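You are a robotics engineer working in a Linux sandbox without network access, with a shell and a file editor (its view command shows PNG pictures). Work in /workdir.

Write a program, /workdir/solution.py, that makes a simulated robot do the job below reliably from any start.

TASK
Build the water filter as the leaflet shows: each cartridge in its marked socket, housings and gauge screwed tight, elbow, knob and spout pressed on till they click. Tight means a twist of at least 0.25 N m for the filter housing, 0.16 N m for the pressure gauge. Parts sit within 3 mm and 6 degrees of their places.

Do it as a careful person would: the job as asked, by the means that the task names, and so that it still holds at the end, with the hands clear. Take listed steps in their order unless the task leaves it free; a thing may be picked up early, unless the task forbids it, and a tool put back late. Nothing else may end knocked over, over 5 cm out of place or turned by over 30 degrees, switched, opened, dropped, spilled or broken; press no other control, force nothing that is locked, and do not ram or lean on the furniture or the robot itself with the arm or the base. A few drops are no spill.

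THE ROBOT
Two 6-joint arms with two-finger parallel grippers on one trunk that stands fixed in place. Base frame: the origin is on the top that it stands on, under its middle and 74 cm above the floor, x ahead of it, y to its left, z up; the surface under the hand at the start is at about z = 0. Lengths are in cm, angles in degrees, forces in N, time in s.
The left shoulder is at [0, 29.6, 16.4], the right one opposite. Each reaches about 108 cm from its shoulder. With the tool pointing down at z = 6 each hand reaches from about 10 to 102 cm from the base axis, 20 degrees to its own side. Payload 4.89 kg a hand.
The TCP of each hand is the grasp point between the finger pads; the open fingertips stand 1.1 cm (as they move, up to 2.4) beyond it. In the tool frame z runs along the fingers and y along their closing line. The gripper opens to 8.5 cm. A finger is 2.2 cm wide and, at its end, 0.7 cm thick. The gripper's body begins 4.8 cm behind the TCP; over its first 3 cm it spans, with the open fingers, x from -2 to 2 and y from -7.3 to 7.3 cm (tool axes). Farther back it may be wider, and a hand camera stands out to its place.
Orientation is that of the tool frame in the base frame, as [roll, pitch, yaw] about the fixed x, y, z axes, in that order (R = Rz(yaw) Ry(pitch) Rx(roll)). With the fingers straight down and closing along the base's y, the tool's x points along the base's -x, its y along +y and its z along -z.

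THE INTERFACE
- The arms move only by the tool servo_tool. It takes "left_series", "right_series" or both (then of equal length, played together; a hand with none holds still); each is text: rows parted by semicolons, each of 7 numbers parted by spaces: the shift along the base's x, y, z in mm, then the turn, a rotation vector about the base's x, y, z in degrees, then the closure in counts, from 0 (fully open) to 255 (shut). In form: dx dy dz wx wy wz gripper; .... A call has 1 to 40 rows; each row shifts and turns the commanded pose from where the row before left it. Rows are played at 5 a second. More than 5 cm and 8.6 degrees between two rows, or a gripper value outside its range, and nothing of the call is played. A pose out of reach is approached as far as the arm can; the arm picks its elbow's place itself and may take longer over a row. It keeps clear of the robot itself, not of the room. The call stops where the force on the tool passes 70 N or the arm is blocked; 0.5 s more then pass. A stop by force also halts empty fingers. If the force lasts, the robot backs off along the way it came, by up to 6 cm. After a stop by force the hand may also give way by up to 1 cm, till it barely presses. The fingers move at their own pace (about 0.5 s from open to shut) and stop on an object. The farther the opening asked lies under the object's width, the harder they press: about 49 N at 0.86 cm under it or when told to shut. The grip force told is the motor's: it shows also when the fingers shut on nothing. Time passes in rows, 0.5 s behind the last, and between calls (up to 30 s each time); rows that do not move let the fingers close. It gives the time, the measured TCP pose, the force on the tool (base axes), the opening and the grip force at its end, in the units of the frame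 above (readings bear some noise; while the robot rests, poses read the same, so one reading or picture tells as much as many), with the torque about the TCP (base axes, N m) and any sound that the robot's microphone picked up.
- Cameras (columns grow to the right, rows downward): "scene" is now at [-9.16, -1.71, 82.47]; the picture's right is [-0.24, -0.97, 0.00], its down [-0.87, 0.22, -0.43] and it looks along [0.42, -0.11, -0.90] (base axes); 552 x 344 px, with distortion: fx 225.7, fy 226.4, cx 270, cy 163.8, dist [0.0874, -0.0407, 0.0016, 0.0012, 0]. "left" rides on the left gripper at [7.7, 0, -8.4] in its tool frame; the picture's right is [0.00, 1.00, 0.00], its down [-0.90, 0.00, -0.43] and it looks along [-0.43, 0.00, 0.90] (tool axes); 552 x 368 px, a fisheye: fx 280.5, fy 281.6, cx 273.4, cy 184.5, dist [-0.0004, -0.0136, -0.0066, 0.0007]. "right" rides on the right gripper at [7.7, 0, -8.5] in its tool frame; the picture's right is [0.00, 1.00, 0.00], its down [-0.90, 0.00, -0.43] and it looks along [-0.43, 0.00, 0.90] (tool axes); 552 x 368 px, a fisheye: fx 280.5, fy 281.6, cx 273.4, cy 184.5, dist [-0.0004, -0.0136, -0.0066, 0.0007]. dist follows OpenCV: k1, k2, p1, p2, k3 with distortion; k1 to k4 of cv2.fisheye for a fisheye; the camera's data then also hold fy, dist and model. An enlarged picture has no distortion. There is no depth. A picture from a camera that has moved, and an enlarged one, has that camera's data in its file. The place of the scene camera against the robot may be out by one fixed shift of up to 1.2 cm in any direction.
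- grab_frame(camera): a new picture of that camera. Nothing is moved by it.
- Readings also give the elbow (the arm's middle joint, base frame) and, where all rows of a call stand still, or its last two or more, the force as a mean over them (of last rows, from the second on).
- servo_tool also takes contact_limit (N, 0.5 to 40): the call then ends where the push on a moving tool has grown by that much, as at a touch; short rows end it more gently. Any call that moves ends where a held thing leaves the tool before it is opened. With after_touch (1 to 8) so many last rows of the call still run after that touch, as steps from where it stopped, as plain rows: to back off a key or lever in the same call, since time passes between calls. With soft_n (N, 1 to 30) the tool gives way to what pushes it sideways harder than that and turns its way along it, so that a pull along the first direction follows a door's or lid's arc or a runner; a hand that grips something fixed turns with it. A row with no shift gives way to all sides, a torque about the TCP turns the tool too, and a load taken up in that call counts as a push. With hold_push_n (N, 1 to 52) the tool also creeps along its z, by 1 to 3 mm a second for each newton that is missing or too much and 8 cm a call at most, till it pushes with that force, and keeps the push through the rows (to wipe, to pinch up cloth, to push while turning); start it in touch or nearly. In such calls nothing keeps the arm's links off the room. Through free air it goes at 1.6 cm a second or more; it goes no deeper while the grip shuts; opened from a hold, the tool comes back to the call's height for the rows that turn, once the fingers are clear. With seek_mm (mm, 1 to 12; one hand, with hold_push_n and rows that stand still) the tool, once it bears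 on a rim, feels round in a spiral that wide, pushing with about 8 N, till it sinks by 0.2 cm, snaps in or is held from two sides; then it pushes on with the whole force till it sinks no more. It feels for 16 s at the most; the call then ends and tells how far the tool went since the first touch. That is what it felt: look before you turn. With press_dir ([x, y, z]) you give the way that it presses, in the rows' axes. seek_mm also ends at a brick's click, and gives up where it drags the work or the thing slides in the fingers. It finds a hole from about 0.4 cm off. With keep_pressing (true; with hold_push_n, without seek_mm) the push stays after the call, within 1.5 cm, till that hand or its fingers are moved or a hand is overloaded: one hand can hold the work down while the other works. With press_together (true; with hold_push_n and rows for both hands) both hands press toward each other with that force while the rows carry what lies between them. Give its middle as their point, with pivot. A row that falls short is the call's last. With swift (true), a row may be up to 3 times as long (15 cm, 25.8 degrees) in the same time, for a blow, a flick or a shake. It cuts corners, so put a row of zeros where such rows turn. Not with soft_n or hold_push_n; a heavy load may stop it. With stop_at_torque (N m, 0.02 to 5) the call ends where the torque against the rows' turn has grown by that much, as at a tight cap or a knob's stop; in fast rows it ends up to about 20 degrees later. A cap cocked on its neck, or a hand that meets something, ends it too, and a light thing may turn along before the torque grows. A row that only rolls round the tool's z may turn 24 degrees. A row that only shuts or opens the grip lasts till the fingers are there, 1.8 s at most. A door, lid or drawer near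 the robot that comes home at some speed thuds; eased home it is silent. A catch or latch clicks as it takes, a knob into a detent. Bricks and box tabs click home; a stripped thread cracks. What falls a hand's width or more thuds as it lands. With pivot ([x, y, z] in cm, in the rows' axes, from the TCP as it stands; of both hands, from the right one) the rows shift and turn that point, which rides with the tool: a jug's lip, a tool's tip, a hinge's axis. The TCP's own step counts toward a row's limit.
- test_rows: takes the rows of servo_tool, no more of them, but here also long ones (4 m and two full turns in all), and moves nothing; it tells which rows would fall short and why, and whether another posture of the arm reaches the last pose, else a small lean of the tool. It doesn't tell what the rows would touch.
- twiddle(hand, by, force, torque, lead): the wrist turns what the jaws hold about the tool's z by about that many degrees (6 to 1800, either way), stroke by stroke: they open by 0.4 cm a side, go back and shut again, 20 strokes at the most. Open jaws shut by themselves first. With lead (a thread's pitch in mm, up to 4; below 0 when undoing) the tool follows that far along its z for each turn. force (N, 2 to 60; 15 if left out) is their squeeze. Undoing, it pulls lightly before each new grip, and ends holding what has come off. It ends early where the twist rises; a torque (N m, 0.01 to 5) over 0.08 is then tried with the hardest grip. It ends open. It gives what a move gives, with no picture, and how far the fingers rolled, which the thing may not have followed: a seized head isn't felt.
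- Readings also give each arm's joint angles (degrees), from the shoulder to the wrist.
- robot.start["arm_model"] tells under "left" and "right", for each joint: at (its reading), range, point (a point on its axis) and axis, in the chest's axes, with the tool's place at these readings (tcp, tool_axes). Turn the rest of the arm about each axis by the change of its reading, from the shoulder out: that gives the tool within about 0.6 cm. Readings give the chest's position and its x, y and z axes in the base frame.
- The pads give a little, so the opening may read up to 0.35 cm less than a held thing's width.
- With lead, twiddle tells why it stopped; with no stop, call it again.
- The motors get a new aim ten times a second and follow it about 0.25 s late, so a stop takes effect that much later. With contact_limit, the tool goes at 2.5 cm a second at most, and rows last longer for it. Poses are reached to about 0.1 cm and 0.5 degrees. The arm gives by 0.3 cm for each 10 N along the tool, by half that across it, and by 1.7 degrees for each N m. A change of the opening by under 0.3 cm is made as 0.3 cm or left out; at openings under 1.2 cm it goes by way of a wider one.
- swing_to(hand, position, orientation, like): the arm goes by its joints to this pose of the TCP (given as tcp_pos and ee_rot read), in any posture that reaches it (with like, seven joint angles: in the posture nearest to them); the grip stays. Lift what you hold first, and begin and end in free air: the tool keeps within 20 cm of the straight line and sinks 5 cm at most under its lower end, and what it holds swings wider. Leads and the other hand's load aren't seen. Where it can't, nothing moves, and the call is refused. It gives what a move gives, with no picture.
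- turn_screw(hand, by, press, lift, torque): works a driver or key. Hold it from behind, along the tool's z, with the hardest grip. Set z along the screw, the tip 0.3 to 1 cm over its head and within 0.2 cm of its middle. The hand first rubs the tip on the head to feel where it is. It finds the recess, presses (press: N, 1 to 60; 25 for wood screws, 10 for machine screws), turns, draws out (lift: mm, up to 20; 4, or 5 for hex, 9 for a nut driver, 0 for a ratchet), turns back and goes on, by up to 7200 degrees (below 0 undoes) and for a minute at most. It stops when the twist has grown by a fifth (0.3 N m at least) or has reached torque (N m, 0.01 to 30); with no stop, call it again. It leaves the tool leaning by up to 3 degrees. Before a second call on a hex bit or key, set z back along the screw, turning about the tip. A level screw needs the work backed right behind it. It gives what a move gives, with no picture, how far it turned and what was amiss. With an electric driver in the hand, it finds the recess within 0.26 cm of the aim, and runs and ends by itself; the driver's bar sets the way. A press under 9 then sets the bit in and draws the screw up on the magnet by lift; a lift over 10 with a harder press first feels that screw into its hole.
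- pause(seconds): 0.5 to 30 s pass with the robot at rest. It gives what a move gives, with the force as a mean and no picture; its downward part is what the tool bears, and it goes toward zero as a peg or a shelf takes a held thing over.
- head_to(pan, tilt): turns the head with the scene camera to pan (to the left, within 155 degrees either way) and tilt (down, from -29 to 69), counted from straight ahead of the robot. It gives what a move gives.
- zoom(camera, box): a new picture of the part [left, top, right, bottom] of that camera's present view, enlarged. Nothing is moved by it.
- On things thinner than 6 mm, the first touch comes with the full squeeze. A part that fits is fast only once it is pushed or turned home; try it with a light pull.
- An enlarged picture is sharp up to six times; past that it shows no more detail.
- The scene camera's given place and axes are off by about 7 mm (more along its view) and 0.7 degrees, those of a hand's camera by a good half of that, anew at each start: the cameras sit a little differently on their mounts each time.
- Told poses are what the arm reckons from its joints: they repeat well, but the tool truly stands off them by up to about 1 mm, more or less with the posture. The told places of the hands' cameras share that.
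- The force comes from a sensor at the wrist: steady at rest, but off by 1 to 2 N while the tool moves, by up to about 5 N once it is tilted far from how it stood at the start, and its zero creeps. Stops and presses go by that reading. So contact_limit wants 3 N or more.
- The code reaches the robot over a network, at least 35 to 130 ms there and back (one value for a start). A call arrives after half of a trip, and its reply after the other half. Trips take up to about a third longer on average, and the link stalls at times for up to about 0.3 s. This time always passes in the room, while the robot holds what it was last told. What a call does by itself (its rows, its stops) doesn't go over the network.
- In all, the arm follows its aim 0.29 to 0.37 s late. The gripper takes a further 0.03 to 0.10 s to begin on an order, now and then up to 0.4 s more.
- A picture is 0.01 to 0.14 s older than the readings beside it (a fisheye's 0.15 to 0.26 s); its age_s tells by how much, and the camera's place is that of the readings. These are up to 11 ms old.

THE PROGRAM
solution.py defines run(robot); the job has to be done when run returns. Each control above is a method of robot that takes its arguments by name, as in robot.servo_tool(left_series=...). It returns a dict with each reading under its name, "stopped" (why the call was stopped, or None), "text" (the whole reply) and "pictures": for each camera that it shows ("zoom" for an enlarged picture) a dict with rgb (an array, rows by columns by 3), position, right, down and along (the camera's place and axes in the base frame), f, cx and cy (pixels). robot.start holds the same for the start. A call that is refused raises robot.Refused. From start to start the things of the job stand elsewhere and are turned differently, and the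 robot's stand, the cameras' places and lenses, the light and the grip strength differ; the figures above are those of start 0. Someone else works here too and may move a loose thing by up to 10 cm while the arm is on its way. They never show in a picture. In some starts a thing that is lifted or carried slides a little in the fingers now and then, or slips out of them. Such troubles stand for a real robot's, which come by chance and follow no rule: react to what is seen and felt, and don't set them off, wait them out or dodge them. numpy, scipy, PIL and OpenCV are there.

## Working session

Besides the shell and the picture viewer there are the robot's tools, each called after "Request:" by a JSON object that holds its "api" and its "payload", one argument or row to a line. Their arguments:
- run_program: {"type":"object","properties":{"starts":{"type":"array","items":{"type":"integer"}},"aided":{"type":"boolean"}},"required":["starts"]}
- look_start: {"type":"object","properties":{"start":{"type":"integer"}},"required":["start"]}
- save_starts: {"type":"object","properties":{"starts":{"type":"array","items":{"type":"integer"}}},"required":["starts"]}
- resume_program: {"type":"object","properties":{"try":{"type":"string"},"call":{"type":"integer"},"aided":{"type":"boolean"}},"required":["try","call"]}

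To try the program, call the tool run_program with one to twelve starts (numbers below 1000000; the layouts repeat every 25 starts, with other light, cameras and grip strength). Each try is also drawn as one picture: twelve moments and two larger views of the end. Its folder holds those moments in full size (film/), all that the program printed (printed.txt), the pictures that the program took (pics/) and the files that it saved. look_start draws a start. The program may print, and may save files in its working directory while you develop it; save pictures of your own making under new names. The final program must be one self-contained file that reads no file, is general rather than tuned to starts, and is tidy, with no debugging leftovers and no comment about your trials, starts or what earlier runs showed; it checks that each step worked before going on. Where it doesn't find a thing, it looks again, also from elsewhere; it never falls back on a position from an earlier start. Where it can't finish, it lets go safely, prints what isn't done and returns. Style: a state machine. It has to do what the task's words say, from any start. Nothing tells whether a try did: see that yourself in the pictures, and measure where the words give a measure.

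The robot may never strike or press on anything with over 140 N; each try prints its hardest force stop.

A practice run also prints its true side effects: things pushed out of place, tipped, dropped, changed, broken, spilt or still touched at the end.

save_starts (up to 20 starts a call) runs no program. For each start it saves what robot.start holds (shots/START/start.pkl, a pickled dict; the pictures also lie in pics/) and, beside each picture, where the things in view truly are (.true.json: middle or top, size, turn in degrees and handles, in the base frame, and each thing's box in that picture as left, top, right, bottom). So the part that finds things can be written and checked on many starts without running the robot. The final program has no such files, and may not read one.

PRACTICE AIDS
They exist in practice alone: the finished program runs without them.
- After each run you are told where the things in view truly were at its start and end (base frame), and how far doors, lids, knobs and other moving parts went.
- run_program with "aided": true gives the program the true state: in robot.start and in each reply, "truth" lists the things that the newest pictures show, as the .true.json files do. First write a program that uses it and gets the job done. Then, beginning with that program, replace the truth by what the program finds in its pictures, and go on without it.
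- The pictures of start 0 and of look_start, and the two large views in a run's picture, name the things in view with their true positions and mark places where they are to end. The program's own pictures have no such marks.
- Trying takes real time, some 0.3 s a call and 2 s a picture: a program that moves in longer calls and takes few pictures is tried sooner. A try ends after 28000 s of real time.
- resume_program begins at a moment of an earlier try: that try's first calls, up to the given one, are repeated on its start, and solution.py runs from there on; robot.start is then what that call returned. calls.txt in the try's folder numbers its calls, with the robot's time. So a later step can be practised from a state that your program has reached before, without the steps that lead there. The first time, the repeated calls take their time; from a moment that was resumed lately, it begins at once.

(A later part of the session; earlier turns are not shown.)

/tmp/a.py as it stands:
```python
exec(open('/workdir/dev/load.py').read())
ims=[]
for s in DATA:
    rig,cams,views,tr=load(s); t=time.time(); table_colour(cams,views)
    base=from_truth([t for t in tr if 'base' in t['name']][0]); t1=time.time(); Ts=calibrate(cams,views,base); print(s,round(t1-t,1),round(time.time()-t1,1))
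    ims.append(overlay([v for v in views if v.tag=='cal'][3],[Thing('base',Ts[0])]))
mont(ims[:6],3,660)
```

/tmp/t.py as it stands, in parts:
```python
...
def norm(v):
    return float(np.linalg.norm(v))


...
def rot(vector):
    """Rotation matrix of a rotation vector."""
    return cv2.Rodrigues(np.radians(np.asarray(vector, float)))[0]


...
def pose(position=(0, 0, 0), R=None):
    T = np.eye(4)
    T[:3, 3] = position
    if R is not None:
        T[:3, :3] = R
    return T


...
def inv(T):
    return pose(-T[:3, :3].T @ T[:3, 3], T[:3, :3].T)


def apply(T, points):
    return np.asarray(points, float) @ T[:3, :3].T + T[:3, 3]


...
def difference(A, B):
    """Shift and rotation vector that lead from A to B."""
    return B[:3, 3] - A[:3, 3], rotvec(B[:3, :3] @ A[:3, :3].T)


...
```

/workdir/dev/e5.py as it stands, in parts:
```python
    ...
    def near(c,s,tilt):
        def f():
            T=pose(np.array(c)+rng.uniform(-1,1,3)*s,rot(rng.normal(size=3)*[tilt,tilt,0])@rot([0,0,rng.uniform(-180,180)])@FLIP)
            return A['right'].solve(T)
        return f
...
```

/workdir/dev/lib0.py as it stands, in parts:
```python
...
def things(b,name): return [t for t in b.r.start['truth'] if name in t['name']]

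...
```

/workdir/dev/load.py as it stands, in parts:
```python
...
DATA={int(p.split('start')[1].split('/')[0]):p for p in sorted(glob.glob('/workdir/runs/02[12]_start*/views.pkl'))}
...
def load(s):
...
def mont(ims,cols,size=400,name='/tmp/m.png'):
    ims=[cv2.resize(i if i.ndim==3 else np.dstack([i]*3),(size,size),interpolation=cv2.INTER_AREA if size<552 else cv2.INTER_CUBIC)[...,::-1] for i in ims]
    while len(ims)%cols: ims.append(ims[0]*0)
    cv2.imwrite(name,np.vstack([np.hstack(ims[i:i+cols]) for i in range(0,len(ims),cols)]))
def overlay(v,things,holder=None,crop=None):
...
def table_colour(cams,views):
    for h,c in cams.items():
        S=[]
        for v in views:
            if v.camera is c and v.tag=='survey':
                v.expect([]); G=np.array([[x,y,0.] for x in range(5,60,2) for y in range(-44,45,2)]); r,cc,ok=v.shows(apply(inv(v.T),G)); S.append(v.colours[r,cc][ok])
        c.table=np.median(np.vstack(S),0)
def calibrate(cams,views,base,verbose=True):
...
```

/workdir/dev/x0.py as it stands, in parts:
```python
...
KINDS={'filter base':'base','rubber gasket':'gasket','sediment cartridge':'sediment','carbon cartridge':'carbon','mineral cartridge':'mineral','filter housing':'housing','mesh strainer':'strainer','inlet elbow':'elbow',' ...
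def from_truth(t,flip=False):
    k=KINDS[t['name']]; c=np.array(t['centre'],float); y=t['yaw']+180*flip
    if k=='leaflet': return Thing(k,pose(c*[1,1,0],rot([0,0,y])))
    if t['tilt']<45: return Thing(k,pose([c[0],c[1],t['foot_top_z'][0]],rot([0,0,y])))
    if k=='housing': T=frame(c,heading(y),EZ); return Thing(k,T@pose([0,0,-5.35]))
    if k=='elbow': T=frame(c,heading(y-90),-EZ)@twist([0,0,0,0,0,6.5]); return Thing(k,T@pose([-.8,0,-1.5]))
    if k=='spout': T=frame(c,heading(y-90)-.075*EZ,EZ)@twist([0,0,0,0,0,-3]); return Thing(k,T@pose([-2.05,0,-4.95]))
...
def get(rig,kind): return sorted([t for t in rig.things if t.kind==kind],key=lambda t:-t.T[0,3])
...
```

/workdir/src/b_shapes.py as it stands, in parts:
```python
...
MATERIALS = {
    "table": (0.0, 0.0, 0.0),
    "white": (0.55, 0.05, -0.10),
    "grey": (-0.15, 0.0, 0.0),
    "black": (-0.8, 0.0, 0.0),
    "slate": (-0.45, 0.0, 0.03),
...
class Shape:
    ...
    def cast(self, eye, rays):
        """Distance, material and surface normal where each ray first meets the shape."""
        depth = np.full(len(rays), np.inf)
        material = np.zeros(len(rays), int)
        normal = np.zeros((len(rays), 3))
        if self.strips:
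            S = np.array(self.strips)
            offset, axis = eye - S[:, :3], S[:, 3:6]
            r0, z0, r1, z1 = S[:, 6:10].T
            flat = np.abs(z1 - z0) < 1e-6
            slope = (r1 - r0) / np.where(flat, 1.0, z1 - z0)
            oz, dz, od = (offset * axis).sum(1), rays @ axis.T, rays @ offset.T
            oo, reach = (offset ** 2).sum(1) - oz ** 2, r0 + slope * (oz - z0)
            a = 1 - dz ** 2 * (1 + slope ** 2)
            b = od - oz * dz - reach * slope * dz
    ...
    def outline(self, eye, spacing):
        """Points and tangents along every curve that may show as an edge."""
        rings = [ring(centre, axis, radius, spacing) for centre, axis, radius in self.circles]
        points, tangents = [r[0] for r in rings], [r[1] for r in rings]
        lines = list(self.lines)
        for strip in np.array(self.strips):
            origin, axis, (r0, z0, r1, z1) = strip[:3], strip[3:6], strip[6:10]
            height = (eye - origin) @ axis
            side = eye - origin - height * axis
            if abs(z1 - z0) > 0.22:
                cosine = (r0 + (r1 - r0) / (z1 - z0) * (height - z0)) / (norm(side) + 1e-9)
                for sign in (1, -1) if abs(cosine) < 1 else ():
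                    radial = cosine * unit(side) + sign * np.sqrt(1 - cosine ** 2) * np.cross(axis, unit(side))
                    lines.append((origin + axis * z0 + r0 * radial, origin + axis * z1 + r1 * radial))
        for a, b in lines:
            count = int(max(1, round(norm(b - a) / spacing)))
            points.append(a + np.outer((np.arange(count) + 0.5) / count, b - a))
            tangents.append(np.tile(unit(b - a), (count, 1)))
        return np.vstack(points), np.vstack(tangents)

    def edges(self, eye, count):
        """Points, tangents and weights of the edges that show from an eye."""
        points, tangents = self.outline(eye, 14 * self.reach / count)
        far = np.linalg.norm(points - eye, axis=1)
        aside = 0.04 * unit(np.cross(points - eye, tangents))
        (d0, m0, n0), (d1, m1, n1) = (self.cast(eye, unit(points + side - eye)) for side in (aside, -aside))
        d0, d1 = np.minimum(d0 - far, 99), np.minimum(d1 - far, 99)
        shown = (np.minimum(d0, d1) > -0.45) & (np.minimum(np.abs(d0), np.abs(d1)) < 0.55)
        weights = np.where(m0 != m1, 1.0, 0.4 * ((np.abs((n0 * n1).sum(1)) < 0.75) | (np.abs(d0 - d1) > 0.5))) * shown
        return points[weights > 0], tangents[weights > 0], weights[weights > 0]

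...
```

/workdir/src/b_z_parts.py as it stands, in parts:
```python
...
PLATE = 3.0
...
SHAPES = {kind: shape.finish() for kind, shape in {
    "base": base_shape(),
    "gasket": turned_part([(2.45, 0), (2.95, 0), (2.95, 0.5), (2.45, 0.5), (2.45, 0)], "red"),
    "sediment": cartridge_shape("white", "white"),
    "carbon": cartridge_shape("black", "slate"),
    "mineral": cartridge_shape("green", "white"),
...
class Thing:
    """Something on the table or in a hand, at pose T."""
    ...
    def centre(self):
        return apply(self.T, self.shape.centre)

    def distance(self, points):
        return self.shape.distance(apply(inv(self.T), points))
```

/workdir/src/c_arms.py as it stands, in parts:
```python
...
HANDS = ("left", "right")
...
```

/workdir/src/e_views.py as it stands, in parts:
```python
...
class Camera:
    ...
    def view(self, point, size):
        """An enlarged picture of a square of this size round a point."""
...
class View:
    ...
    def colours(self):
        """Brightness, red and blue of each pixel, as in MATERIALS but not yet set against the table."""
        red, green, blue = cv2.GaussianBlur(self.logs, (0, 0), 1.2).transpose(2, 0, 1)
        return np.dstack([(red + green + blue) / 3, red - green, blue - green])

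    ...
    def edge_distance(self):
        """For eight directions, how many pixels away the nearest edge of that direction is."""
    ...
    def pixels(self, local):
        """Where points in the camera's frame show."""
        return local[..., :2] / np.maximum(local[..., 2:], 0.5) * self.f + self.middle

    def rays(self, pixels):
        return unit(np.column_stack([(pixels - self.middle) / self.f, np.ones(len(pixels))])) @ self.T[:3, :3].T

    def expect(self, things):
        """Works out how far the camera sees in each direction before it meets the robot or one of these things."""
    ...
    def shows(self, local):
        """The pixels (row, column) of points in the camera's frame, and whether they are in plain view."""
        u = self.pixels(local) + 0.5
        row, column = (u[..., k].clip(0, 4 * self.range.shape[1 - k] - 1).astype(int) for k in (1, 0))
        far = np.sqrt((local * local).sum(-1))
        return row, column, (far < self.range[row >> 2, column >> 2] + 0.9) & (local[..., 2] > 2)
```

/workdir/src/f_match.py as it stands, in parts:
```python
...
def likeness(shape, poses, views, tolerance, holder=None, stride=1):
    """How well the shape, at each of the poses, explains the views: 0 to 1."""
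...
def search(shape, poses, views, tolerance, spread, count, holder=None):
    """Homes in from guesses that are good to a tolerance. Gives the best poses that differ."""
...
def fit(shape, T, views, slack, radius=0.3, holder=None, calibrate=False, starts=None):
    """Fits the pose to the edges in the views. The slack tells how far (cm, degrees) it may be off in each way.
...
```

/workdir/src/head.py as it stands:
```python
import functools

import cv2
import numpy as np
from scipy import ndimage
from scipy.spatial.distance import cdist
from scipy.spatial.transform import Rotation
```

View /tmp/m.png

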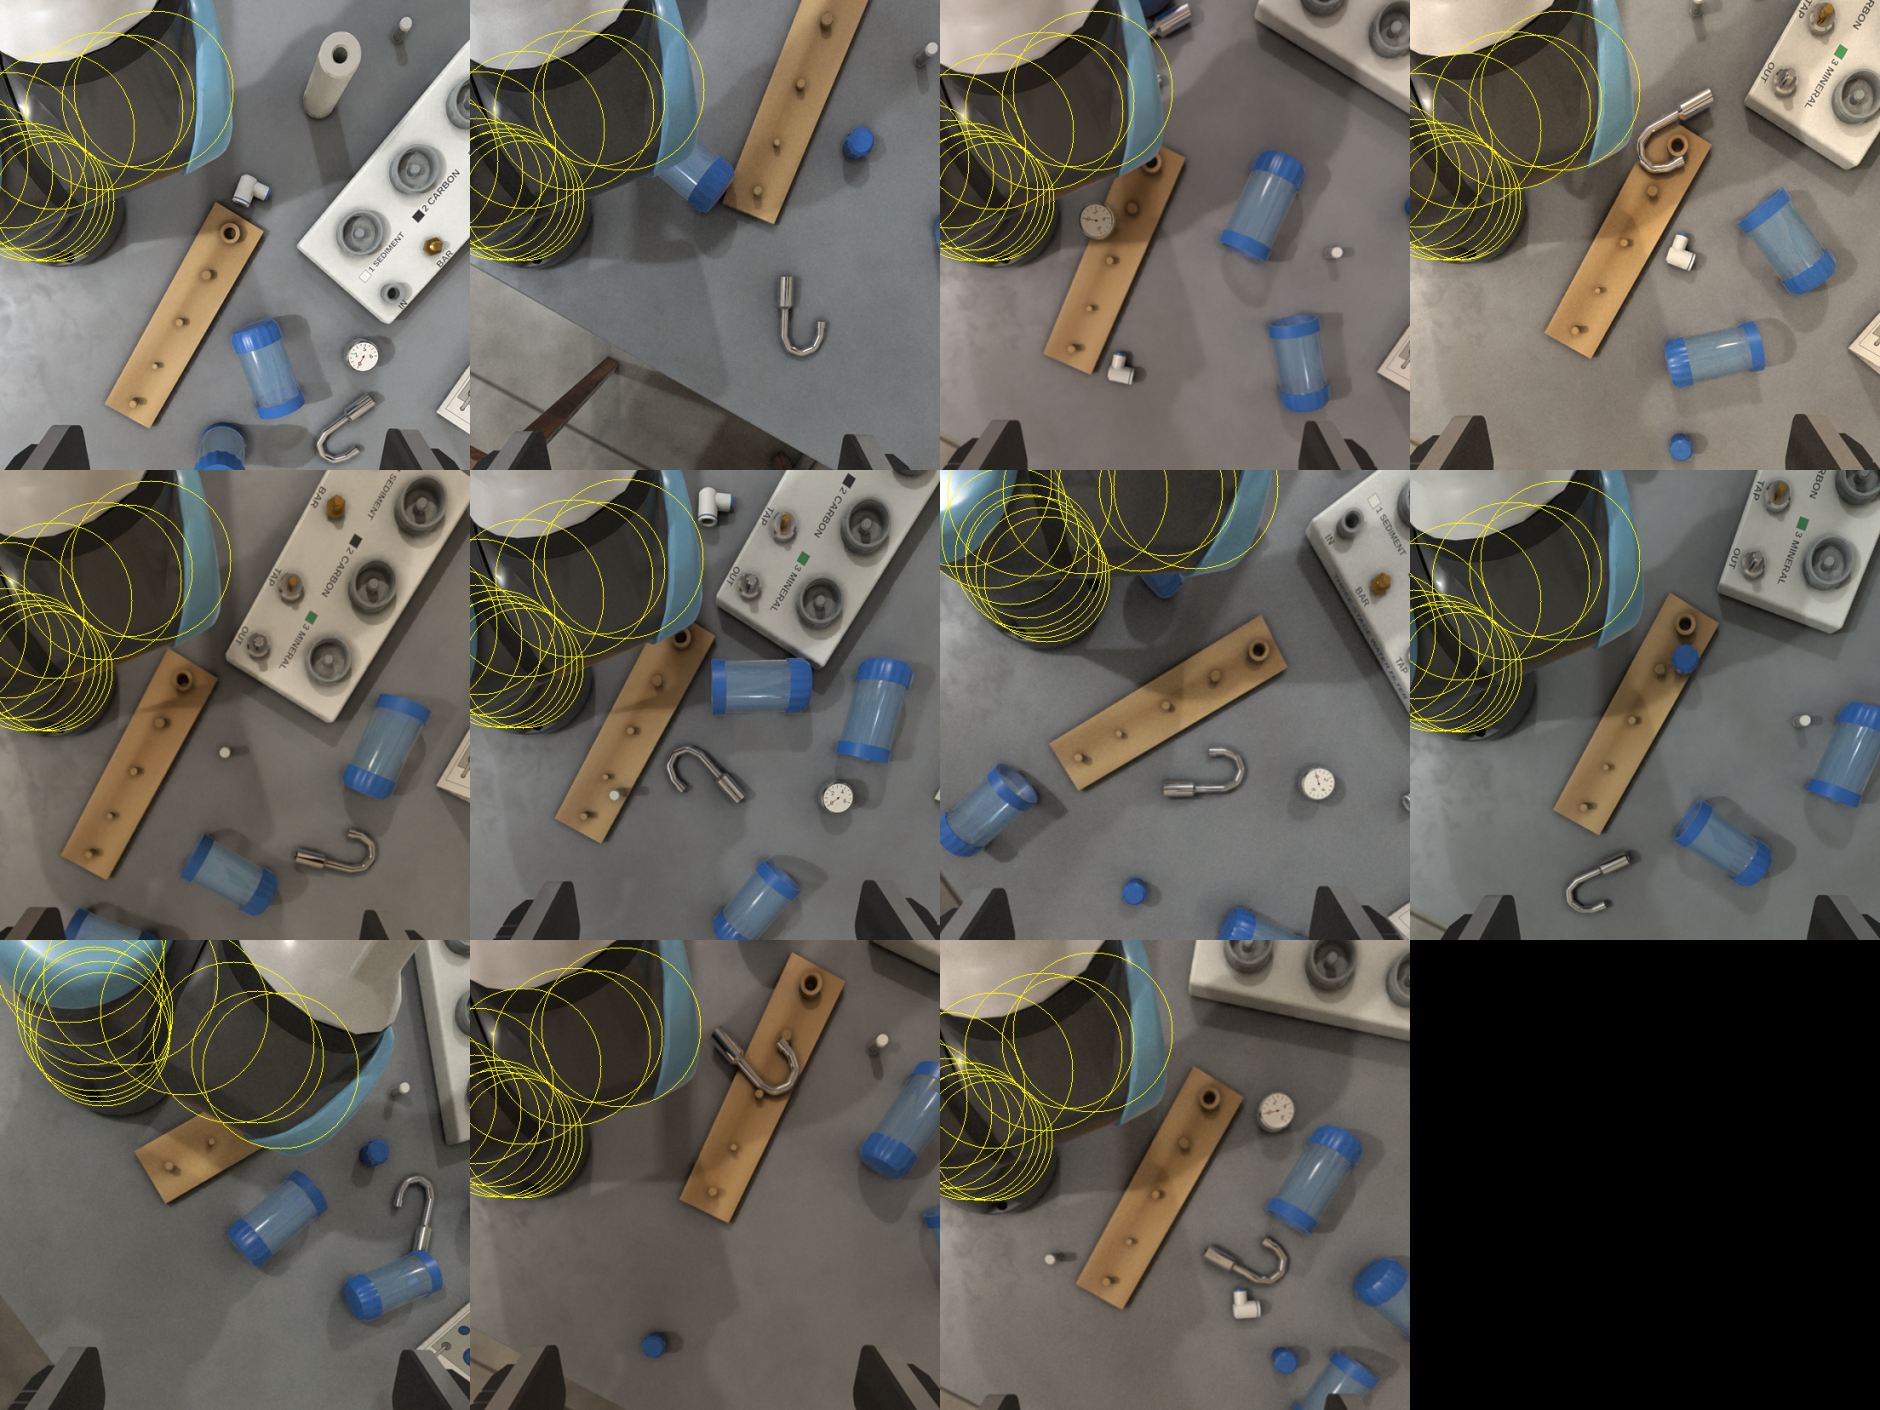

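```bash
cd /workdir; sed -i 's/        if self.strips:/        if len(self.strips):/; s/            S = np.array(self.strips)/            S = self.strips/; s/for strip in np.array(self.strips):/for strip in self.strips:/' src/b_shapes.py; python3 /tmp/a.py
```

```text
   left [0.84 0.02 0.24] [-0.22  0.36  0.06] base off [-0.06 -0.12 -0.01] [ 0.01 -0.01 -0.71] [0.81, 0.81, 0.75, 0.69, 0.79]
   right [ 0.   -0.02  0.11] [0.16 0.2  0.14] base off [ 0.06  0.02 -0.01] [ 0.   -0.01 -0.81] [0.85, 0.82, 0.72, 0.76, 0.76]
0 0.5 3.1
   left [ 0.5  -0.2  -0.11] [-0.22  0.4   0.29] base off [-0.06  0.18 -0.01] [-0.   -0.01 -0.17] [0.76, 0.72, 0.69, 0.75, 0.69]
   right [ 0.35  0.32 -0.1 ] [0.38 0.23 0.15] base off [-0.07  0.15 -0.  ] [ 0.    0.   -0.24] [0.82, 0.83, 0.73, 0.78, 0.71]
1 0.4 2.6
   left [ 0.15  0.   -1.15] [-0.24 -0.04 -0.26] base off [ 0.07 -0.03 -0.  ] [ 0.01 -0.01 -0.23] [0.83, 0.83, 0.66, 0.76, 0.75]
   right [ 0.44  0.32 -0.64] [-0.21 -0.12 -0.02] base off [-0.04 -0.01 -0.01] [ 0.   -0.   -0.24] [0.8, 0.8, 0.71, 0.58, 0.8]
12 0.5 2.5
   left [ 0.03 -0.44 -0.15] [-0.81 -0.18  0.07] base off [-0.06 -0.03 -0.01] [ 0.01 -0.   -0.47] [0.73, 0.79, 0.75, 0.76, 0.7]
   right [-0.23  0.13  0.01] [-0.12  0.05  0.14] base off [ 0.01 -0.05  0.  ] [ 0.   -0.01  0.03] [0.81, 0.81, 0.74, 0.69, 0.76]
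13 0.4 2.8
   left [ 0.6  -0.25 -0.64] [ 0.28  0.   -0.1 ] base off [ 0.07  0.01 -0.01] [-0.01 -0.01 -0.14] [0.83, 0.76, 0.75, 0.75, 0.74]
   right [0.33 0.62 0.24] [ 0.15 -0.15 -0.15] base off [ 0.07  0.01 -0.01] [ 0.01 -0.   -0.42] [0.82, 0.83, 0.71, 0.68, 0.75]
14 0.4 2.6
   left [-0.18 -0.35  0.01] [ 0.07 -0.47  0.17] base off [ 0.1  -0.07 -0.02] [ 0.   -0.    0.22] [0.8, 0.8, 0.74, 0.73, 0.74]
   right [ 0.17 -0.3  -0.64] [-0.41  0.02 -0.13] base off [ 0.04  0.02 -0.01] [ 0.01 -0.    0.27] [0.81, 0.78, 0.69, 0.78, 0.72]
18 0.4 2.5
   left [0.06 0.24 0.31] [ 0.21  0.21 -0.36] base off [ 0.06  0.05 -0.  ] [ 0.   -0.    0.45] [0.8, 0.83, 0.7, 0.69, 0.73]
   right [-0.3   0.31  0.11] [-0.71  0.25 -0.16] base off [-0.09  0.04  0.  ] [-0.01  0.01  0.39] [0.84, 0.77, 0.74, 0.71, 0.75]
20 0.4 3.1
   left [0.26 0.14 0.12] [ 0.31 -0.06 -0.07] base off [ 0.04 -0.02 -0.  ] [-0.01 -0.01  0.16] [0.78, 0.78, 0.74, 0.76, 0.74]
   right [ 0.19 -0.55 -0.07] [0.08 0.33 0.17] base off [ 0.09 -0.1   0.01] [-0.01 -0.01 -0.  ] [0.77, 0.78, 0.69, 0.78, 0.75]
21 0.5 2.6
   left [ 0.37 -0.2   0.1 ] [-0.37 -0.12  0.24] base off [ 0.04  0.12 -0.01] [ 0.   -0.01 -1.14] [0.83, 0.79, 0.72, 0.66, 0.69]
   right [-0.38 -0.29 -0.27] [ 0.69  0.54 -0.19] base off [-0.05  0.05  0.  ] [ 0.01 -0.   -0.35] [0.79, 0.78, 0.8, 0.71, 0.7]
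3 0.4 2.4
   left [ 0.14  0.09 -0.61] [-0.45 -0.04  0.17] base off [-0.09  0.04 -0.02] [ 0.   -0.01 -0.62] [0.8, 0.68, 0.67, 0.73, 0.76]
   right [-0.3  -0.15 -0.18] [ 0.02 -0.4  -0.2 ] base off [-0.05  0.06 -0.01] [ 0.   -0.01 -0.02] [0.84, 0.83, 0.72, 0.84, 0.75]
7 0.4 2.7
   left [ 0.27  0.09 -0.39] [-0.25 -0.25 -0.01] base off [-0.02  0.04 -0.01] [ 0.   -0.02 -0.62] [0.82, 0.79, 0.71, 0.67, 0.74]
   right [0.64 0.17 0.62] [-0.22  0.15 -0.39] base off [ 0.08  0.   -0.  ] [ 0.01 -0.01 -0.12] [0.78, 0.77, 0.69, 0.68, 0.73]
9 0.5 3.2
```

```bash
cd /workdir; cat >> src/f_match.py <<'E'


def support(things, spots):
    """The height of what lies under spots [n, 2]: the table, or the flat of one of the things."""
    height = np.zeros(len(spots))
    for thing in things:
        local = apply(inv(thing.T), np.column_stack([spots, 0 * height]))
        if thing.kind in FLATS:
            inside = (np.abs(local[:, :2]) < thing.shape.boxes[0][1][:2]).all(1)
            height[inside] = FLATS[thing.kind]
    return height


def find(kind, views, spots, things, count=1, tumbled=False):
    """The likeliest poses of a thing that rests at one of the spots, with their likeness, best first."""
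    shape = SHAPES[kind]
    tolerance = min(0.45 + 0.09 * shape.reach, 1.8)
    grid = tolerance * 1.1
    spots = np.unique(np.round(spots / grid), axis=0) * grid
    places = np.column_stack([spots, support([] if kind in FLATS else things, spots)])
    poses = []
    for R in RESTS[kind][:None if tumbled else USUAL_RESTS.get(kind, 1)]:
        steps = 1 if shape.round and abs(R[2, 2]) > 0.99 else int(4 * shape.reach / tolerance) + 4
        for yaw in np.arange(steps) * 360 / steps:
            T = pose((0, 0, 0), rot([0, 0, yaw]) @ R)
            T[:3, 3] = -np.append(apply(T, shape.centre)[:2], apply(T, shape.skin)[:, 2].min())
            poses.append(np.repeat(T[None], len(places), 0))
            poses[-1][:, :3, 3] += places
    turn = np.degrees(tolerance / shape.reach)
    loose = 0.0 if kind in FLATS or kind == "leaflet" else 1.0
    spread = [tolerance, tolerance, 0.5 * loose, 0.2 * turn * loose, 0.2 * turn * loose, turn]
    poses = search(shape, np.vstack(poses), views, tolerance, spread, count + 3)
    slack = [1, 1, 0.02 + 0.3 * loose, 0.1 + 3 * loose, 0.1 + 3 * loose, 5]
    poses = np.array([fit(shape, T, showing(views, apply(T, shape.centre), shape.reach), slack, 0.15) for T in poses])
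    scores = likeness(shape, poses, views, 0.08)
    return [(scores[k], poses[k]) for k in np.argsort(-scores)]


def showing(views, point, reach):
    """The views whose pictures take in some of what lies within reach of a point."""
    def margin(view):
        local = apply(inv(view.T), point)
        size = np.array(view.rgb.shape[1::-1]) / 2
        return (size - np.abs(view.pixels(local) - size)).min() * max(local[2], 0.5) / view.f

    return [view for view in views if margin(view) > -reach / 2] or views[:1]
E
cat >> src/b_z_parts.py <<'E'


FLATS = {"base": PLATE, "board": 1.0, "rest": 1.5}  # things that others may rest on, and how high
UPRIGHT, LYING, UPTURNED = np.eye(3), rot([90, 0, 0]), rot([180, 0, 0])
RESTS = {kind: [UPRIGHT, LYING, UPTURNED] for kind in SHAPES}  # the ways a thing can rest, the usual ones first
RESTS.update(gasket=[UPRIGHT], elbow=[rot([-90, 0, 0]) @ rot([0, 0, 6.5]), LYING @ rot([0, 0, -6.5]), UPRIGHT, UPTURNED],
             spout=[rot([94.3, 0, 0]) @ rot([0, 0, -3]), rot([-94.3, 0, 0]) @ rot([0, 0, 3])])
USUAL_RESTS = {"housing": 2}
E
cat >> dev/load.py <<'E'
NAMES={v:k for k,v in KINDS.items()}
SPOTS=np.mgrid[-10:72:.5,-80:80:.5].reshape(2,-1).T
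ORDER=[('base',1),('leaflet',1),('board',1),('rest',1),('gasket',3),('housing',3),('mineral',1),('carbon',1),('sediment',1),('gauge',1),('knob',1),('elbow',1),('spout',1),('strainer',1)]
def prepared(s):
    rig,cams,views,tr=load(s); table_colour(cams,views); calibrate(cams,views,from_truth([t for t in tr if 'base' in t['name']][0]),False); return rig,cams,views,tr
def survey(s,only=None):
    rig,cams,views,tr=prepared(s); V=[v for v in views if v.tag=='survey']; things=[]; log=[]
    for kind,n in ORDER:
        t0=time.time()
        for v in V: v.expect(things)
        t1=time.time(); c=find(kind,V,SPOTS,things,n); got=[]; rej=[]
        for sc,T in c:
            th=Thing(kind,T); clash=any((o.distance(apply(T,th.shape.skin))<-.3).mean()>.1 for o in things)
            if clash: continue
            e=min([norm(np.array(t['centre'])-th.centre) for t in tr if t['name']==NAMES[kind]] or [-1])
            if len(got)<n: things.append(th); got.append('%.2f%s'%(sc,'' if e<.5 else '(%.1f)'%e))
            elif e>1.5 and min(norm(o.centre-th.centre) for o in things)>2: rej.append('%.2f'%sc)
        log.append('%s %s|%s %.0fs'%(kind[:4],' '.join(got),''.join(rej[:1]),time.time()-t0))
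    print(s,'; '.join(log),flush=True)
    pickle.dump(dict(things=[(t.kind,t.T) for t in things],err={h:c.error for h,c in cams.items()},table={h:c.table for h,c in cams.items()}),open(f'/tmp/found{s}.pkl','wb'))
    return rig,cams,views,tr,things
def found(s):
    rig,cams,views,tr=load(s); d=pickle.load(open(f'/tmp/found{s}.pkl','rb'))
    for h in HANDS: cams[h].error=d['err'][h]; cams[h].table=d['table'][h]
    return rig,cams,views,tr,[Thing(*x) for x in d['things']]
E
cat > dev/sv.py <<'E'
exec(open('/workdir/dev/load.py').read())
cv2.setNumThreads(1)
for s in list(DATA)[int(sys.argv[1])::int(sys.argv[2])]: survey(s)
E
export OMP_NUM_THREADS=1 OPENBLAS_NUM_THREADS=1; time (python3 dev/sv.py 0 99 & python3 dev/sv.py 3 99; wait)
```

```text
0 base 0.70|0.39 6s; leaf 0.56|0.43 7s; boar 0.43|0.29 6s; rest 0.36| 7s; gask 0.53 0.50 0.47|0.07 2s; hous 0.60(0.7) 0.59 0.49| 9s; mine 0.69|0.45 1s; carb 0.69(0.8)|0.48 1s; sedi 0.62|0.42 1s; gaug 0.84|0.50 2s; knob 0.49| 2s; elbo 0.66(0.5)|0.63 9s; spou 0.68| 7s; stra | 2s
13 base 0.71|0.39 7s; leaf 0.50(13.1)| 6s; boar 0.38|0.28 5s; rest 0.37| 7s; gask 0.53 0.52 0.49|0.07 2s; hous 0.66 0.61(0.5) 0.57| 8s; mine 0.70|0.48 2s; carb 0.84|0.51 1s; sedi 0.70(21.9)|0.53 1s; gaug 0.86|0.56 2s; knob 0.52|0.09 2s; elbo 0.66|0.62 10s; spou 0.60(0.6)|0.51 8s; stra 0.81(39.3)|0.78 2s
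real	1m9.216s
user	1m51.390s
sys	0m4.900s
```

```bash
cd /workdir; cat > /tmp/a.py <<'E'
exec(open('/workdir/dev/load.py').read())
ims=[]
for s,ks in ((0,(5,9,13,14)),(13,(5,6,12,15))):
    rig,cams,views,tr,things=found(s); V=[v for v in views if v.tag=='survey']
    print([(t.kind,t.centre.round(1).tolist()) for t in things if t.kind in('leaflet','sediment','strainer','carbon')])
    for k in ks:
        v=V[k]; v.expect([]); ims.append(overlay(v,things))
        if s==0: ims.append(np.uint8(255*(v.edge_distance.min(0)>0)))
mont(ims,4,500)
E
python3 /tmp/a.py
```

```text
[('leaflet', [67.8, -19.5, 13.3]), ('carbon', [47.2, 1.4, 5.7]), ('sediment', [26.2, -17.8, 5.3])]
[('leaflet', [70.8, -2.0, 13.3]), ('carbon', [22.8, 20.9, 5.3]), ('sediment', [47.2, -13.3, 4.8]), ('strainer', [57.6, -22.6, 2.0])]
```

View /tmp/m.png

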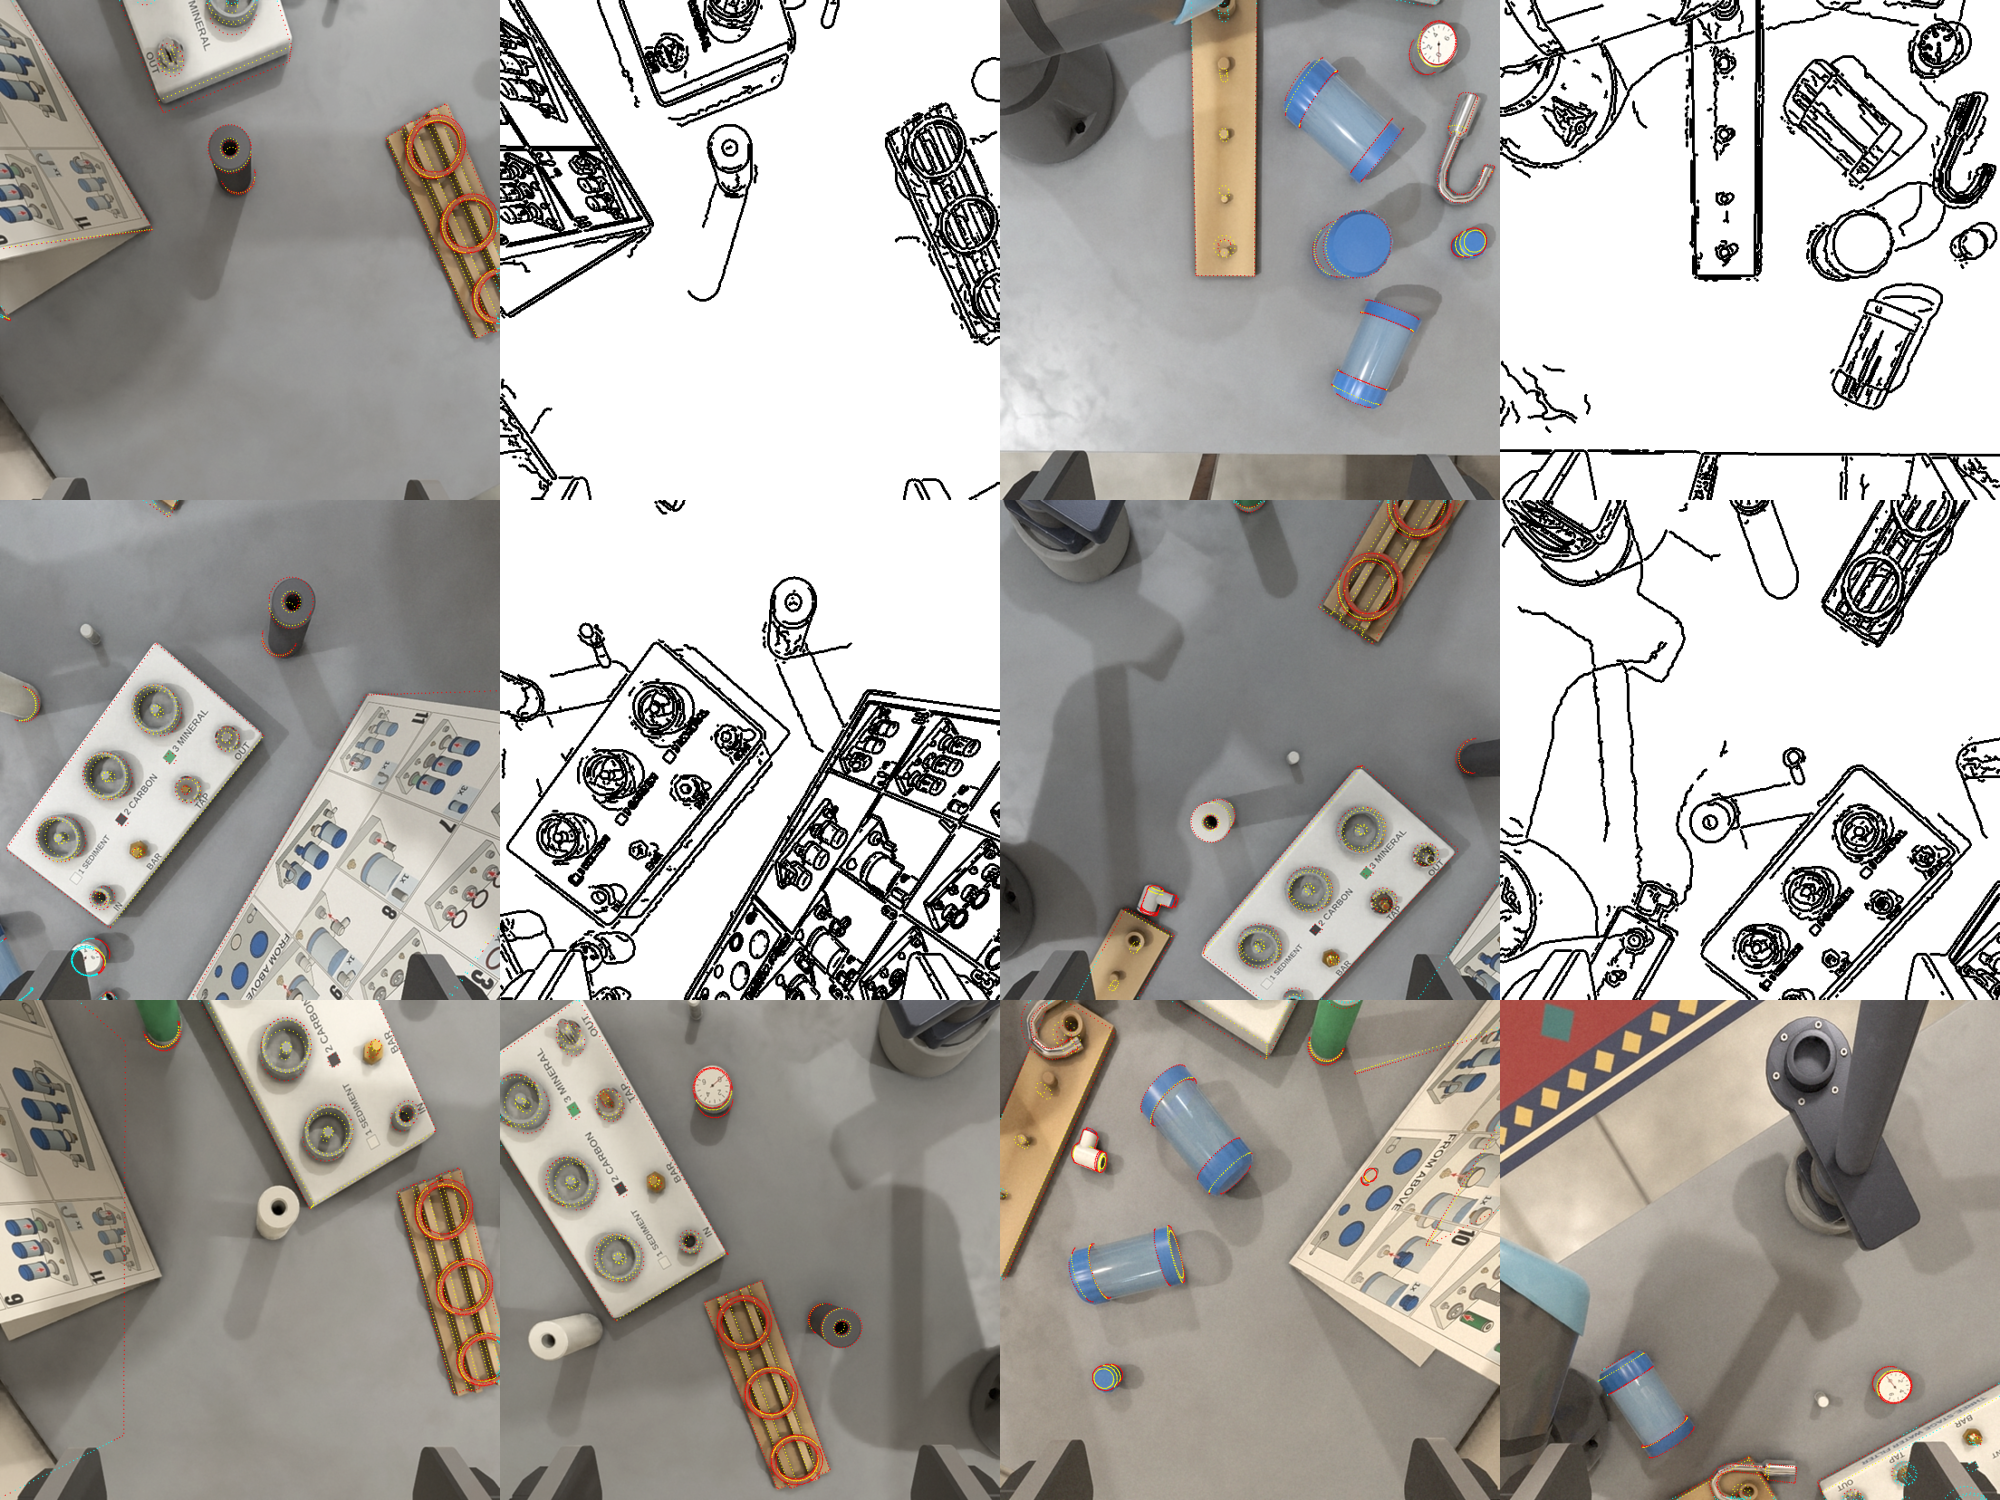

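```bash
cd /workdir; python3 - <<'E'
s=open('src/b_shapes.py').read()
s=s.replace("shown = (np.minimum(d0, d1) > -0.45) & (np.minimum(np.abs(d0), np.abs(d1)) < 0.55)","shown = np.maximum(d0, d1) > -0.12")
s=s.replace("weights = np.where(m0 != m1, 1.0, 0.4 * ((np.abs((n0 * n1).sum(1)) < 0.75) | (np.abs(d0 - d1) > 0.5))) * shown","weights = np.where(m0 != m1, 1.0, 0.4 * (m0 > 0) * ((np.abs((n0 * n1).sum(1)) < 0.75) | (np.abs(d0 - d1) > 0.5))) * shown")
open('src/b_shapes.py','w').write(s)
E
cat > dev/guided.py <<'E'
exec(open('/workdir/dev/load.py').read())
cv2.setNumThreads(1)
for s in list(DATA)[int(sys.argv[1])::2]:
    rig,cams,views,tr=prepared(s); V=[v for v in views if v.tag=='survey']; things=[]; stats=[]; log=[]
    for kind,n in ORDER:
        for v in V: v.expect(things)
        for t in [t for t in tr if t['name']==NAMES[kind]][:n]:
            c=np.array(t['centre']); sp=c[:2]+np.mgrid[-1:1.1:.5,-1:1.1:.5].reshape(2,-1).T
            sc,T=find(kind,V,sp,things)[0]; th=Thing(kind,T); things.append(th)
            if norm(th.centre-c)>.4: log.append('%s %s'%(kind,(th.centre-c).round(1)))
    for v in views:
        v.expect([]); rays=v.rays(np.mgrid[:138,:138].T.reshape(-1,2)*4+1.5); eye=v.T[:3,3]; best=np.full(len(rays),np.inf); lab=np.zeros(len(rays),int)
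        for th in things:
            c=th.centre-eye; near=np.flatnonzero(c@c-np.maximum(rays@c,0)**2<th.shape.reach**2)
            if len(near):
                d,m,_=th.shape.cast(apply(inv(th.T),eye),rays[near]@th.T[:3,:3]); b=d<best[near]; best[near[b]]=d[b]; lab[near[b]]=m[b]+100*[k for k,_ in ORDER].index(th.kind)
        g=eye+rays*(-eye[2]/np.minimum(rays[:,2:],-1e-3)); ok=(v.range.ravel()>900)&((lab>0)|((np.abs(g[:,1])<40)&(g[:,0]>0)&(g[:,0]<60)))
        L=lab.reshape(138,138); ok&=(ndimage.minimum_filter(L,2)==ndimage.maximum_filter(L,2)).ravel()
        C=(v.colours[2::4,2::4].reshape(-1,3)-v.camera.table)
        for l in np.unique(lab[ok]):
            x=C[ok&(lab==l)]; stats.append((l,x[np.random.permutation(len(x))[:60]]))
    print(s,log,flush=True)
    pickle.dump(stats,open(f'/tmp/stats{s}.pkl','wb'))
    pickle.dump(dict(things=[(t.kind,t.T) for t in things],err={h:c.error for h,c in cams.items()},table={h:c.table for h,c in cams.items()}),open(f'/tmp/found{s}.pkl','wb'))
E
export OMP_NUM_THREADS=1 OPENBLAS_NUM_THREADS=1; time (python3 dev/guided.py 0 & python3 dev/guided.py 1; wait)
cat > /tmp/a.py <<'E'
exec(open('/workdir/dev/load.py').read())
S={}
for s in DATA:
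    for l,x in pickle.load(open(f'/tmp/stats{s}.pkl','rb')): S.setdefault(l,[]).append(x)
for l in sorted(S,key=lambda l:(l%100,l)):
    x=np.vstack(S[l]); q=np.percentile(x,[10,50,90],axis=0)
    if len(x)>100: print('%-6s %-9s'%(list(MATERIALS)[l%100],ORDER[l//100][0]),len(x),'med',q[1].round(2),'sd',((q[2]-q[0])/2.56).round(2),'corrL',np.round([np.corrcoef(x[:,0],x[:,k])[0,1] for k in (1,2)],1))
E
python3 /tmp/a.py
```

```text
0 ['housing [-0.2  0.1 -0.5]', 'carbon [-0.2 -0.2  0.5]', 'sediment [ 0.4 -0.   0.4]', 'elbow [0.3 0.3 0.4]']
1 ['board [-0.1  0.4 -0. ]', 'gasket [-0.   0.   0.4]', 'housing [-0.4 -0.  -0.3]', 'housing [-0.4 -0.1 -0.2]', 'mineral [ 1.4 -0.1  0.2]', 'knob [-0.3  0.2  0.2]', 'strainer [-0.   0.2  0.5]']
12 []
13 ['gasket [-0.2 -0.1  0.3]', 'gasket [-0.2 -0.1  0.3]', 'gasket [-0.3 -0.2  0.4]', 'housing [-0.2 -0.1  0.4]', 'sediment [-0.3 -0.3  0.1]', 'gauge [-0.4  0.   0.1]', 'elbow [-0.1  0.1  0.4]', 'spout [-0.1 -0.   0.5]', 'strainer [-0.4 -0.   0.4]']
14 ['gauge [-0.2  0.1  0.5]', 'knob [-0.4 -0.3  0.5]']
18 ['leaflet [ 0.7  0.2 -0. ]', 'knob [0.2 0.  0.7]']
20 ['leaflet [ 0.8 -0.  -0. ]', 'gasket [ 0.1 -0.1  0.4]', 'housing [-0.   0.4  0.4]', 'mineral [-0.2  0.1 -0.4]', 'spout [0.  0.1 0.5]']
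21 ['leaflet [ 0.9 -0.1 -0. ]']
7 ['spout [-0.3 -0.   0.5]']
3 ['board [-0.2  0.5 -0. ]', 'gasket [-0.1  0.1  0.8]', 'gasket [0.2 0.1 0.4]', 'housing [-0.3  0.3 -0.1]', 'mineral [-0.5 -0.3 -0. ]', 'sediment [-0.5  0.4  0. ]', 'gauge [-0.3  0.1  0.3]']
9 ['leaflet [ 0.7  0.6 -0. ]']
table  base      32160 med [-0.05 -0.    0.  ] sd [0.19 0.01 0.01] corrL [-0.5  0.5]
white  base      14948 med [ 0.36  0.01 -0.03] sd [0.29 0.01 0.02] corrL [-0.2  0.2]
white  mineral   4258 med [ 0.37  0.02 -0.04] sd [0.31 0.02 0.02] corrL [0.5 0.6]
white  sediment  6659 med [ 0.19  0.02 -0.06] sd [0.26 0.01 0.02] corrL [-0.3  0.3]
white  gauge     5281 med [ 0.47  0.03 -0.06] sd [0.19 0.02 0.02] corrL [-0.3  0.2]
white  elbow     5208 med [ 0.31  0.01 -0.04] sd [0.27 0.01 0.02] corrL [-0.1  0. ]
white  strainer  2008 med [ 0.42  0.01 -0.03] sd [0.21 0.01 0.02] corrL [-0.  -0.1]
grey   base      11608 med [-0.16 -0.   -0.02] sd [0.26 0.01 0.02] corrL [-0.6  0.7]
grey   strainer  2076 med [-0.28  0.01 -0.03] sd [0.2  0.02 0.03] corrL [-0.1  0.1]
black  base      1091 med [-0.5   0.01 -0.  ] sd [0.41 0.01 0.02] corrL [-0.4 -0.6]
black  carbon    5196 med [-0.88  0.02  0.01] sd [0.18 0.01 0.02] corrL [-0.5  0.7]
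slate  carbon    4184 med [-0.35  0.01  0.02] sd [0.23 0.01 0.01] corrL [-0.2  0.4]
hole   base      1815 med [-0.87 -0.   -0.02] sd [0.36 0.01 0.01] corrL [-0.4  0.3]
hole   board     432 med [-0.12  0.21 -0.31] sd [0.4  0.03 0.06] corrL [-0.6  0.1]
hole   mineral   1707 med [-1.04 -0.19 -0.15] sd [0.71 0.17 0.09] corrL [0.6 0.4]
hole   carbon    1567 med [-1.5   0.01  0.02] sd [0.36 0.03 0.03] corrL [0.1 0. ]
hole   sediment  1631 med [-0.62  0.02 -0.07] sd [0.54 0.02 0.03] corrL [0. 0.]
blue   housing   13206 med [-0.22 -0.34  0.38] sd [0.2  0.13 0.09] corrL [ 0.1 -0.1]
blue   knob      3890 med [-0.22 -0.38  0.41] sd [0.21 0.11 0.07] corrL [-0.3  0.3]
blue   elbow     1321 med [-0.16 -0.08  0.13] sd [0.38 0.15 0.17] corrL [ 0.5 -0.6]
clear  housing   12055 med [ 0.01 -0.16  0.14] sd [0.1  0.03 0.03] corrL [ 0.  -0.1]
green  base      1094 med [-0.06 -0.46 -0.3 ] sd [0.25 0.22 0.12] corrL [0.8 0.9]
green  mineral   5604 med [-0.51 -0.49 -0.32] sd [0.19 0.06 0.03] corrL [0.1 0.3]
red    gasket    9180 med [-0.44  0.62 -0.24] sd [0.22 0.16 0.03] corrL [0.  0.4]
brass  base      2080 med [-0.32  0.24 -0.59] sd [0.17 0.05 0.15] corrL [-0.4  0.2]
wood   board     12015 med [-0.1   0.19 -0.3 ] sd [0.3  0.03 0.05] corrL [ 0.1 -0.3]
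wood   rest      12677 med [-0.31  0.2  -0.28] sd [0.3  0.03 0.04] corrL [-0.3  0. ]
chrome base      8890 med [-0.04  0.04 -0.05] sd [0.2  0.02 0.03] corrL [-0.4  0.3]
chrome gauge     3618 med [-0.26  0.   -0.  ] sd [0.27 0.02 0.03] corrL [-0.  0.]
chrome spout     6195 med [-0.02  0.03 -0.03] sd [0.29 0.03 0.04] corrL [ 0.3 -0.2]
paper  leaflet   7552 med [ 0.24  0.03 -0.06] sd [0.27 0.02 0.03] corrL [ 0.4 -0.3]
real	2m17.121s
user	3m36.938s
sys	0m2.305s
```

```bash
cd /workdir; cat > /tmp/a.py <<'E'
exec(open('/workdir/dev/load.py').read())
for s in (13,3):
    rig,cams,views,tr,things=found(s); base=things[0]; T0=from_truth([t for t in tr if 'base' in t['name']][0]).T; prev=None
    for v in views:
        v.expect([]); C=inv(v.T)@base.T; P,_,w=base.shape.edges(inv(C)[:3,3],200); sh=v.shows(apply(C,P))[2].mean()
        if sh>.45:
            T=fit(base.shape,search(base.shape,T0[None],[v],.8,[.8,.8,0,0,0,2],1)[0],[v],[1,1,.001,.001,.001,2],.15)
            print(s,v.tag[:6],v.camera.hand[0],'share %.1f'%sh,'off',(T[:2,3]-T0[:2,3]).round(2),'yaw %.2f'%difference(T0,T)[1][2],'last move',(v.T[:3,3]-prev.T[:3,3]).round(0),'turn %.0f'%norm(difference(v.T,prev.T)[1]))
        prev=v
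E
python3 /tmp/a.py
```

```text
13 survey l share 0.6 off [-0.41  0.17] yaw -0.88 last move [ -0. -25.  -0.] turn 0
13 survey l share 0.9 off [-0.3  -0.31] yaw 0.47 last move [-24.   0.   0.] turn 1
13 cal l share 1.0 off [-0.04 -0.11] yaw -0.76 last move [ 32. -17. -11.] turn 31
13 cal l share 1.0 off [-0.03 -0.03] yaw -0.29 last move [-0.  1. -0.] turn 180
13 cal l share 1.0 off [-0.08  0.01] yaw -0.43 last move [ 1. 12. -9.] turn 92
13 cal l share 1.0 off [-0.07 -0.04] yaw -0.41 last move [-11. -18.  -0.] turn 120
13 cal l share 1.0 off [-0.03 -0.04] yaw -0.65 last move [16.  2.  2.] turn 120
13 survey r share 0.9 off [-0.22  0.09] yaw 0.07 last move [-0. 25.  0.] turn 1
13 survey r share 1.0 off [-0.36 -0.08] yaw 0.13 last move [-24.   0.  -0.] turn 0
13 cal r share 1.0 off [ 0.02 -0.06] yaw -0.01 last move [ 32.   9. -11.] turn 30
13 cal r share 1.0 off [ 0.02 -0.06] yaw 0.10 last move [-1. -0. -0.] turn 179
13 cal r share 1.0 off [-0.02 -0.03] yaw -0.00 last move [  0. -12.  -9.] turn 92
13 cal r share 1.0 off [-0.   -0.01] yaw 0.22 last move [11. 19. -0.] turn 120
13 cal r share 1.0 off [-0.   -0.07] yaw 0.05 last move [-21.  -0.   0.] turn 120
3 survey l share 0.5 off [-0.3   0.74] yaw -1.10 last move [ 0.  5. -9.] turn 46
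3 survey l share 1.0 off [-0.32  0.23] yaw -1.59 last move [-24. -30.   9.] turn 69
3 survey l share 0.5 off [-0.75 -0.15] yaw -2.10 last move [-24.   0.   0.] turn 30
3 cal l share 1.0 off [0.02 0.12] yaw -1.16 last move [ 19. -15. -11.] turn 0
3 cal l share 1.0 off [0.06 0.14] yaw -1.17 last move [1. 1. 0.] turn 180
3 cal l share 1.0 off [0.02 0.13] yaw -1.29 last move [ 0. 11. -9.] turn 93
3 cal l share 1.0 off [0.04 0.06] yaw -1.25 last move [-11. -17.  -0.] turn 150
3 cal l share 1.0 off [0.02 0.11] yaw -1.17 last move [21. -1.  0.] turn 91
3 survey r share 0.6 off [-0.35  0.11] yaw 0.58 last move [-0. 25. -0.] turn 1
3 survey r share 1.0 off [-0.25  0.17] yaw -0.30 last move [-24.  -0.   0.] turn 1
3 survey r share 0.7 off [-0.29  0.12] yaw -0.23 last move [-24.   0.   0.] turn 30
3 cal r share 1.0 off [-0.04  0.08] yaw -0.41 last move [ 19.  11. -11.] turn 30
3 cal r share 1.0 off [-0.06  0.06] yaw -0.36 last move [-1.  0. -0.] turn 180
3 cal r share 1.0 off [-0.08  0.06] yaw -0.38 last move [  0. -13.  -9.] turn 93
3 cal r share 1.0 off [0.01 0.03] yaw -0.31 last move [11. 19. -0.] turn 120
3 cal r share 0.9 off [-0.07  0.02] yaw -0.41 last move [-26.   3.  -3.] turn 91
```

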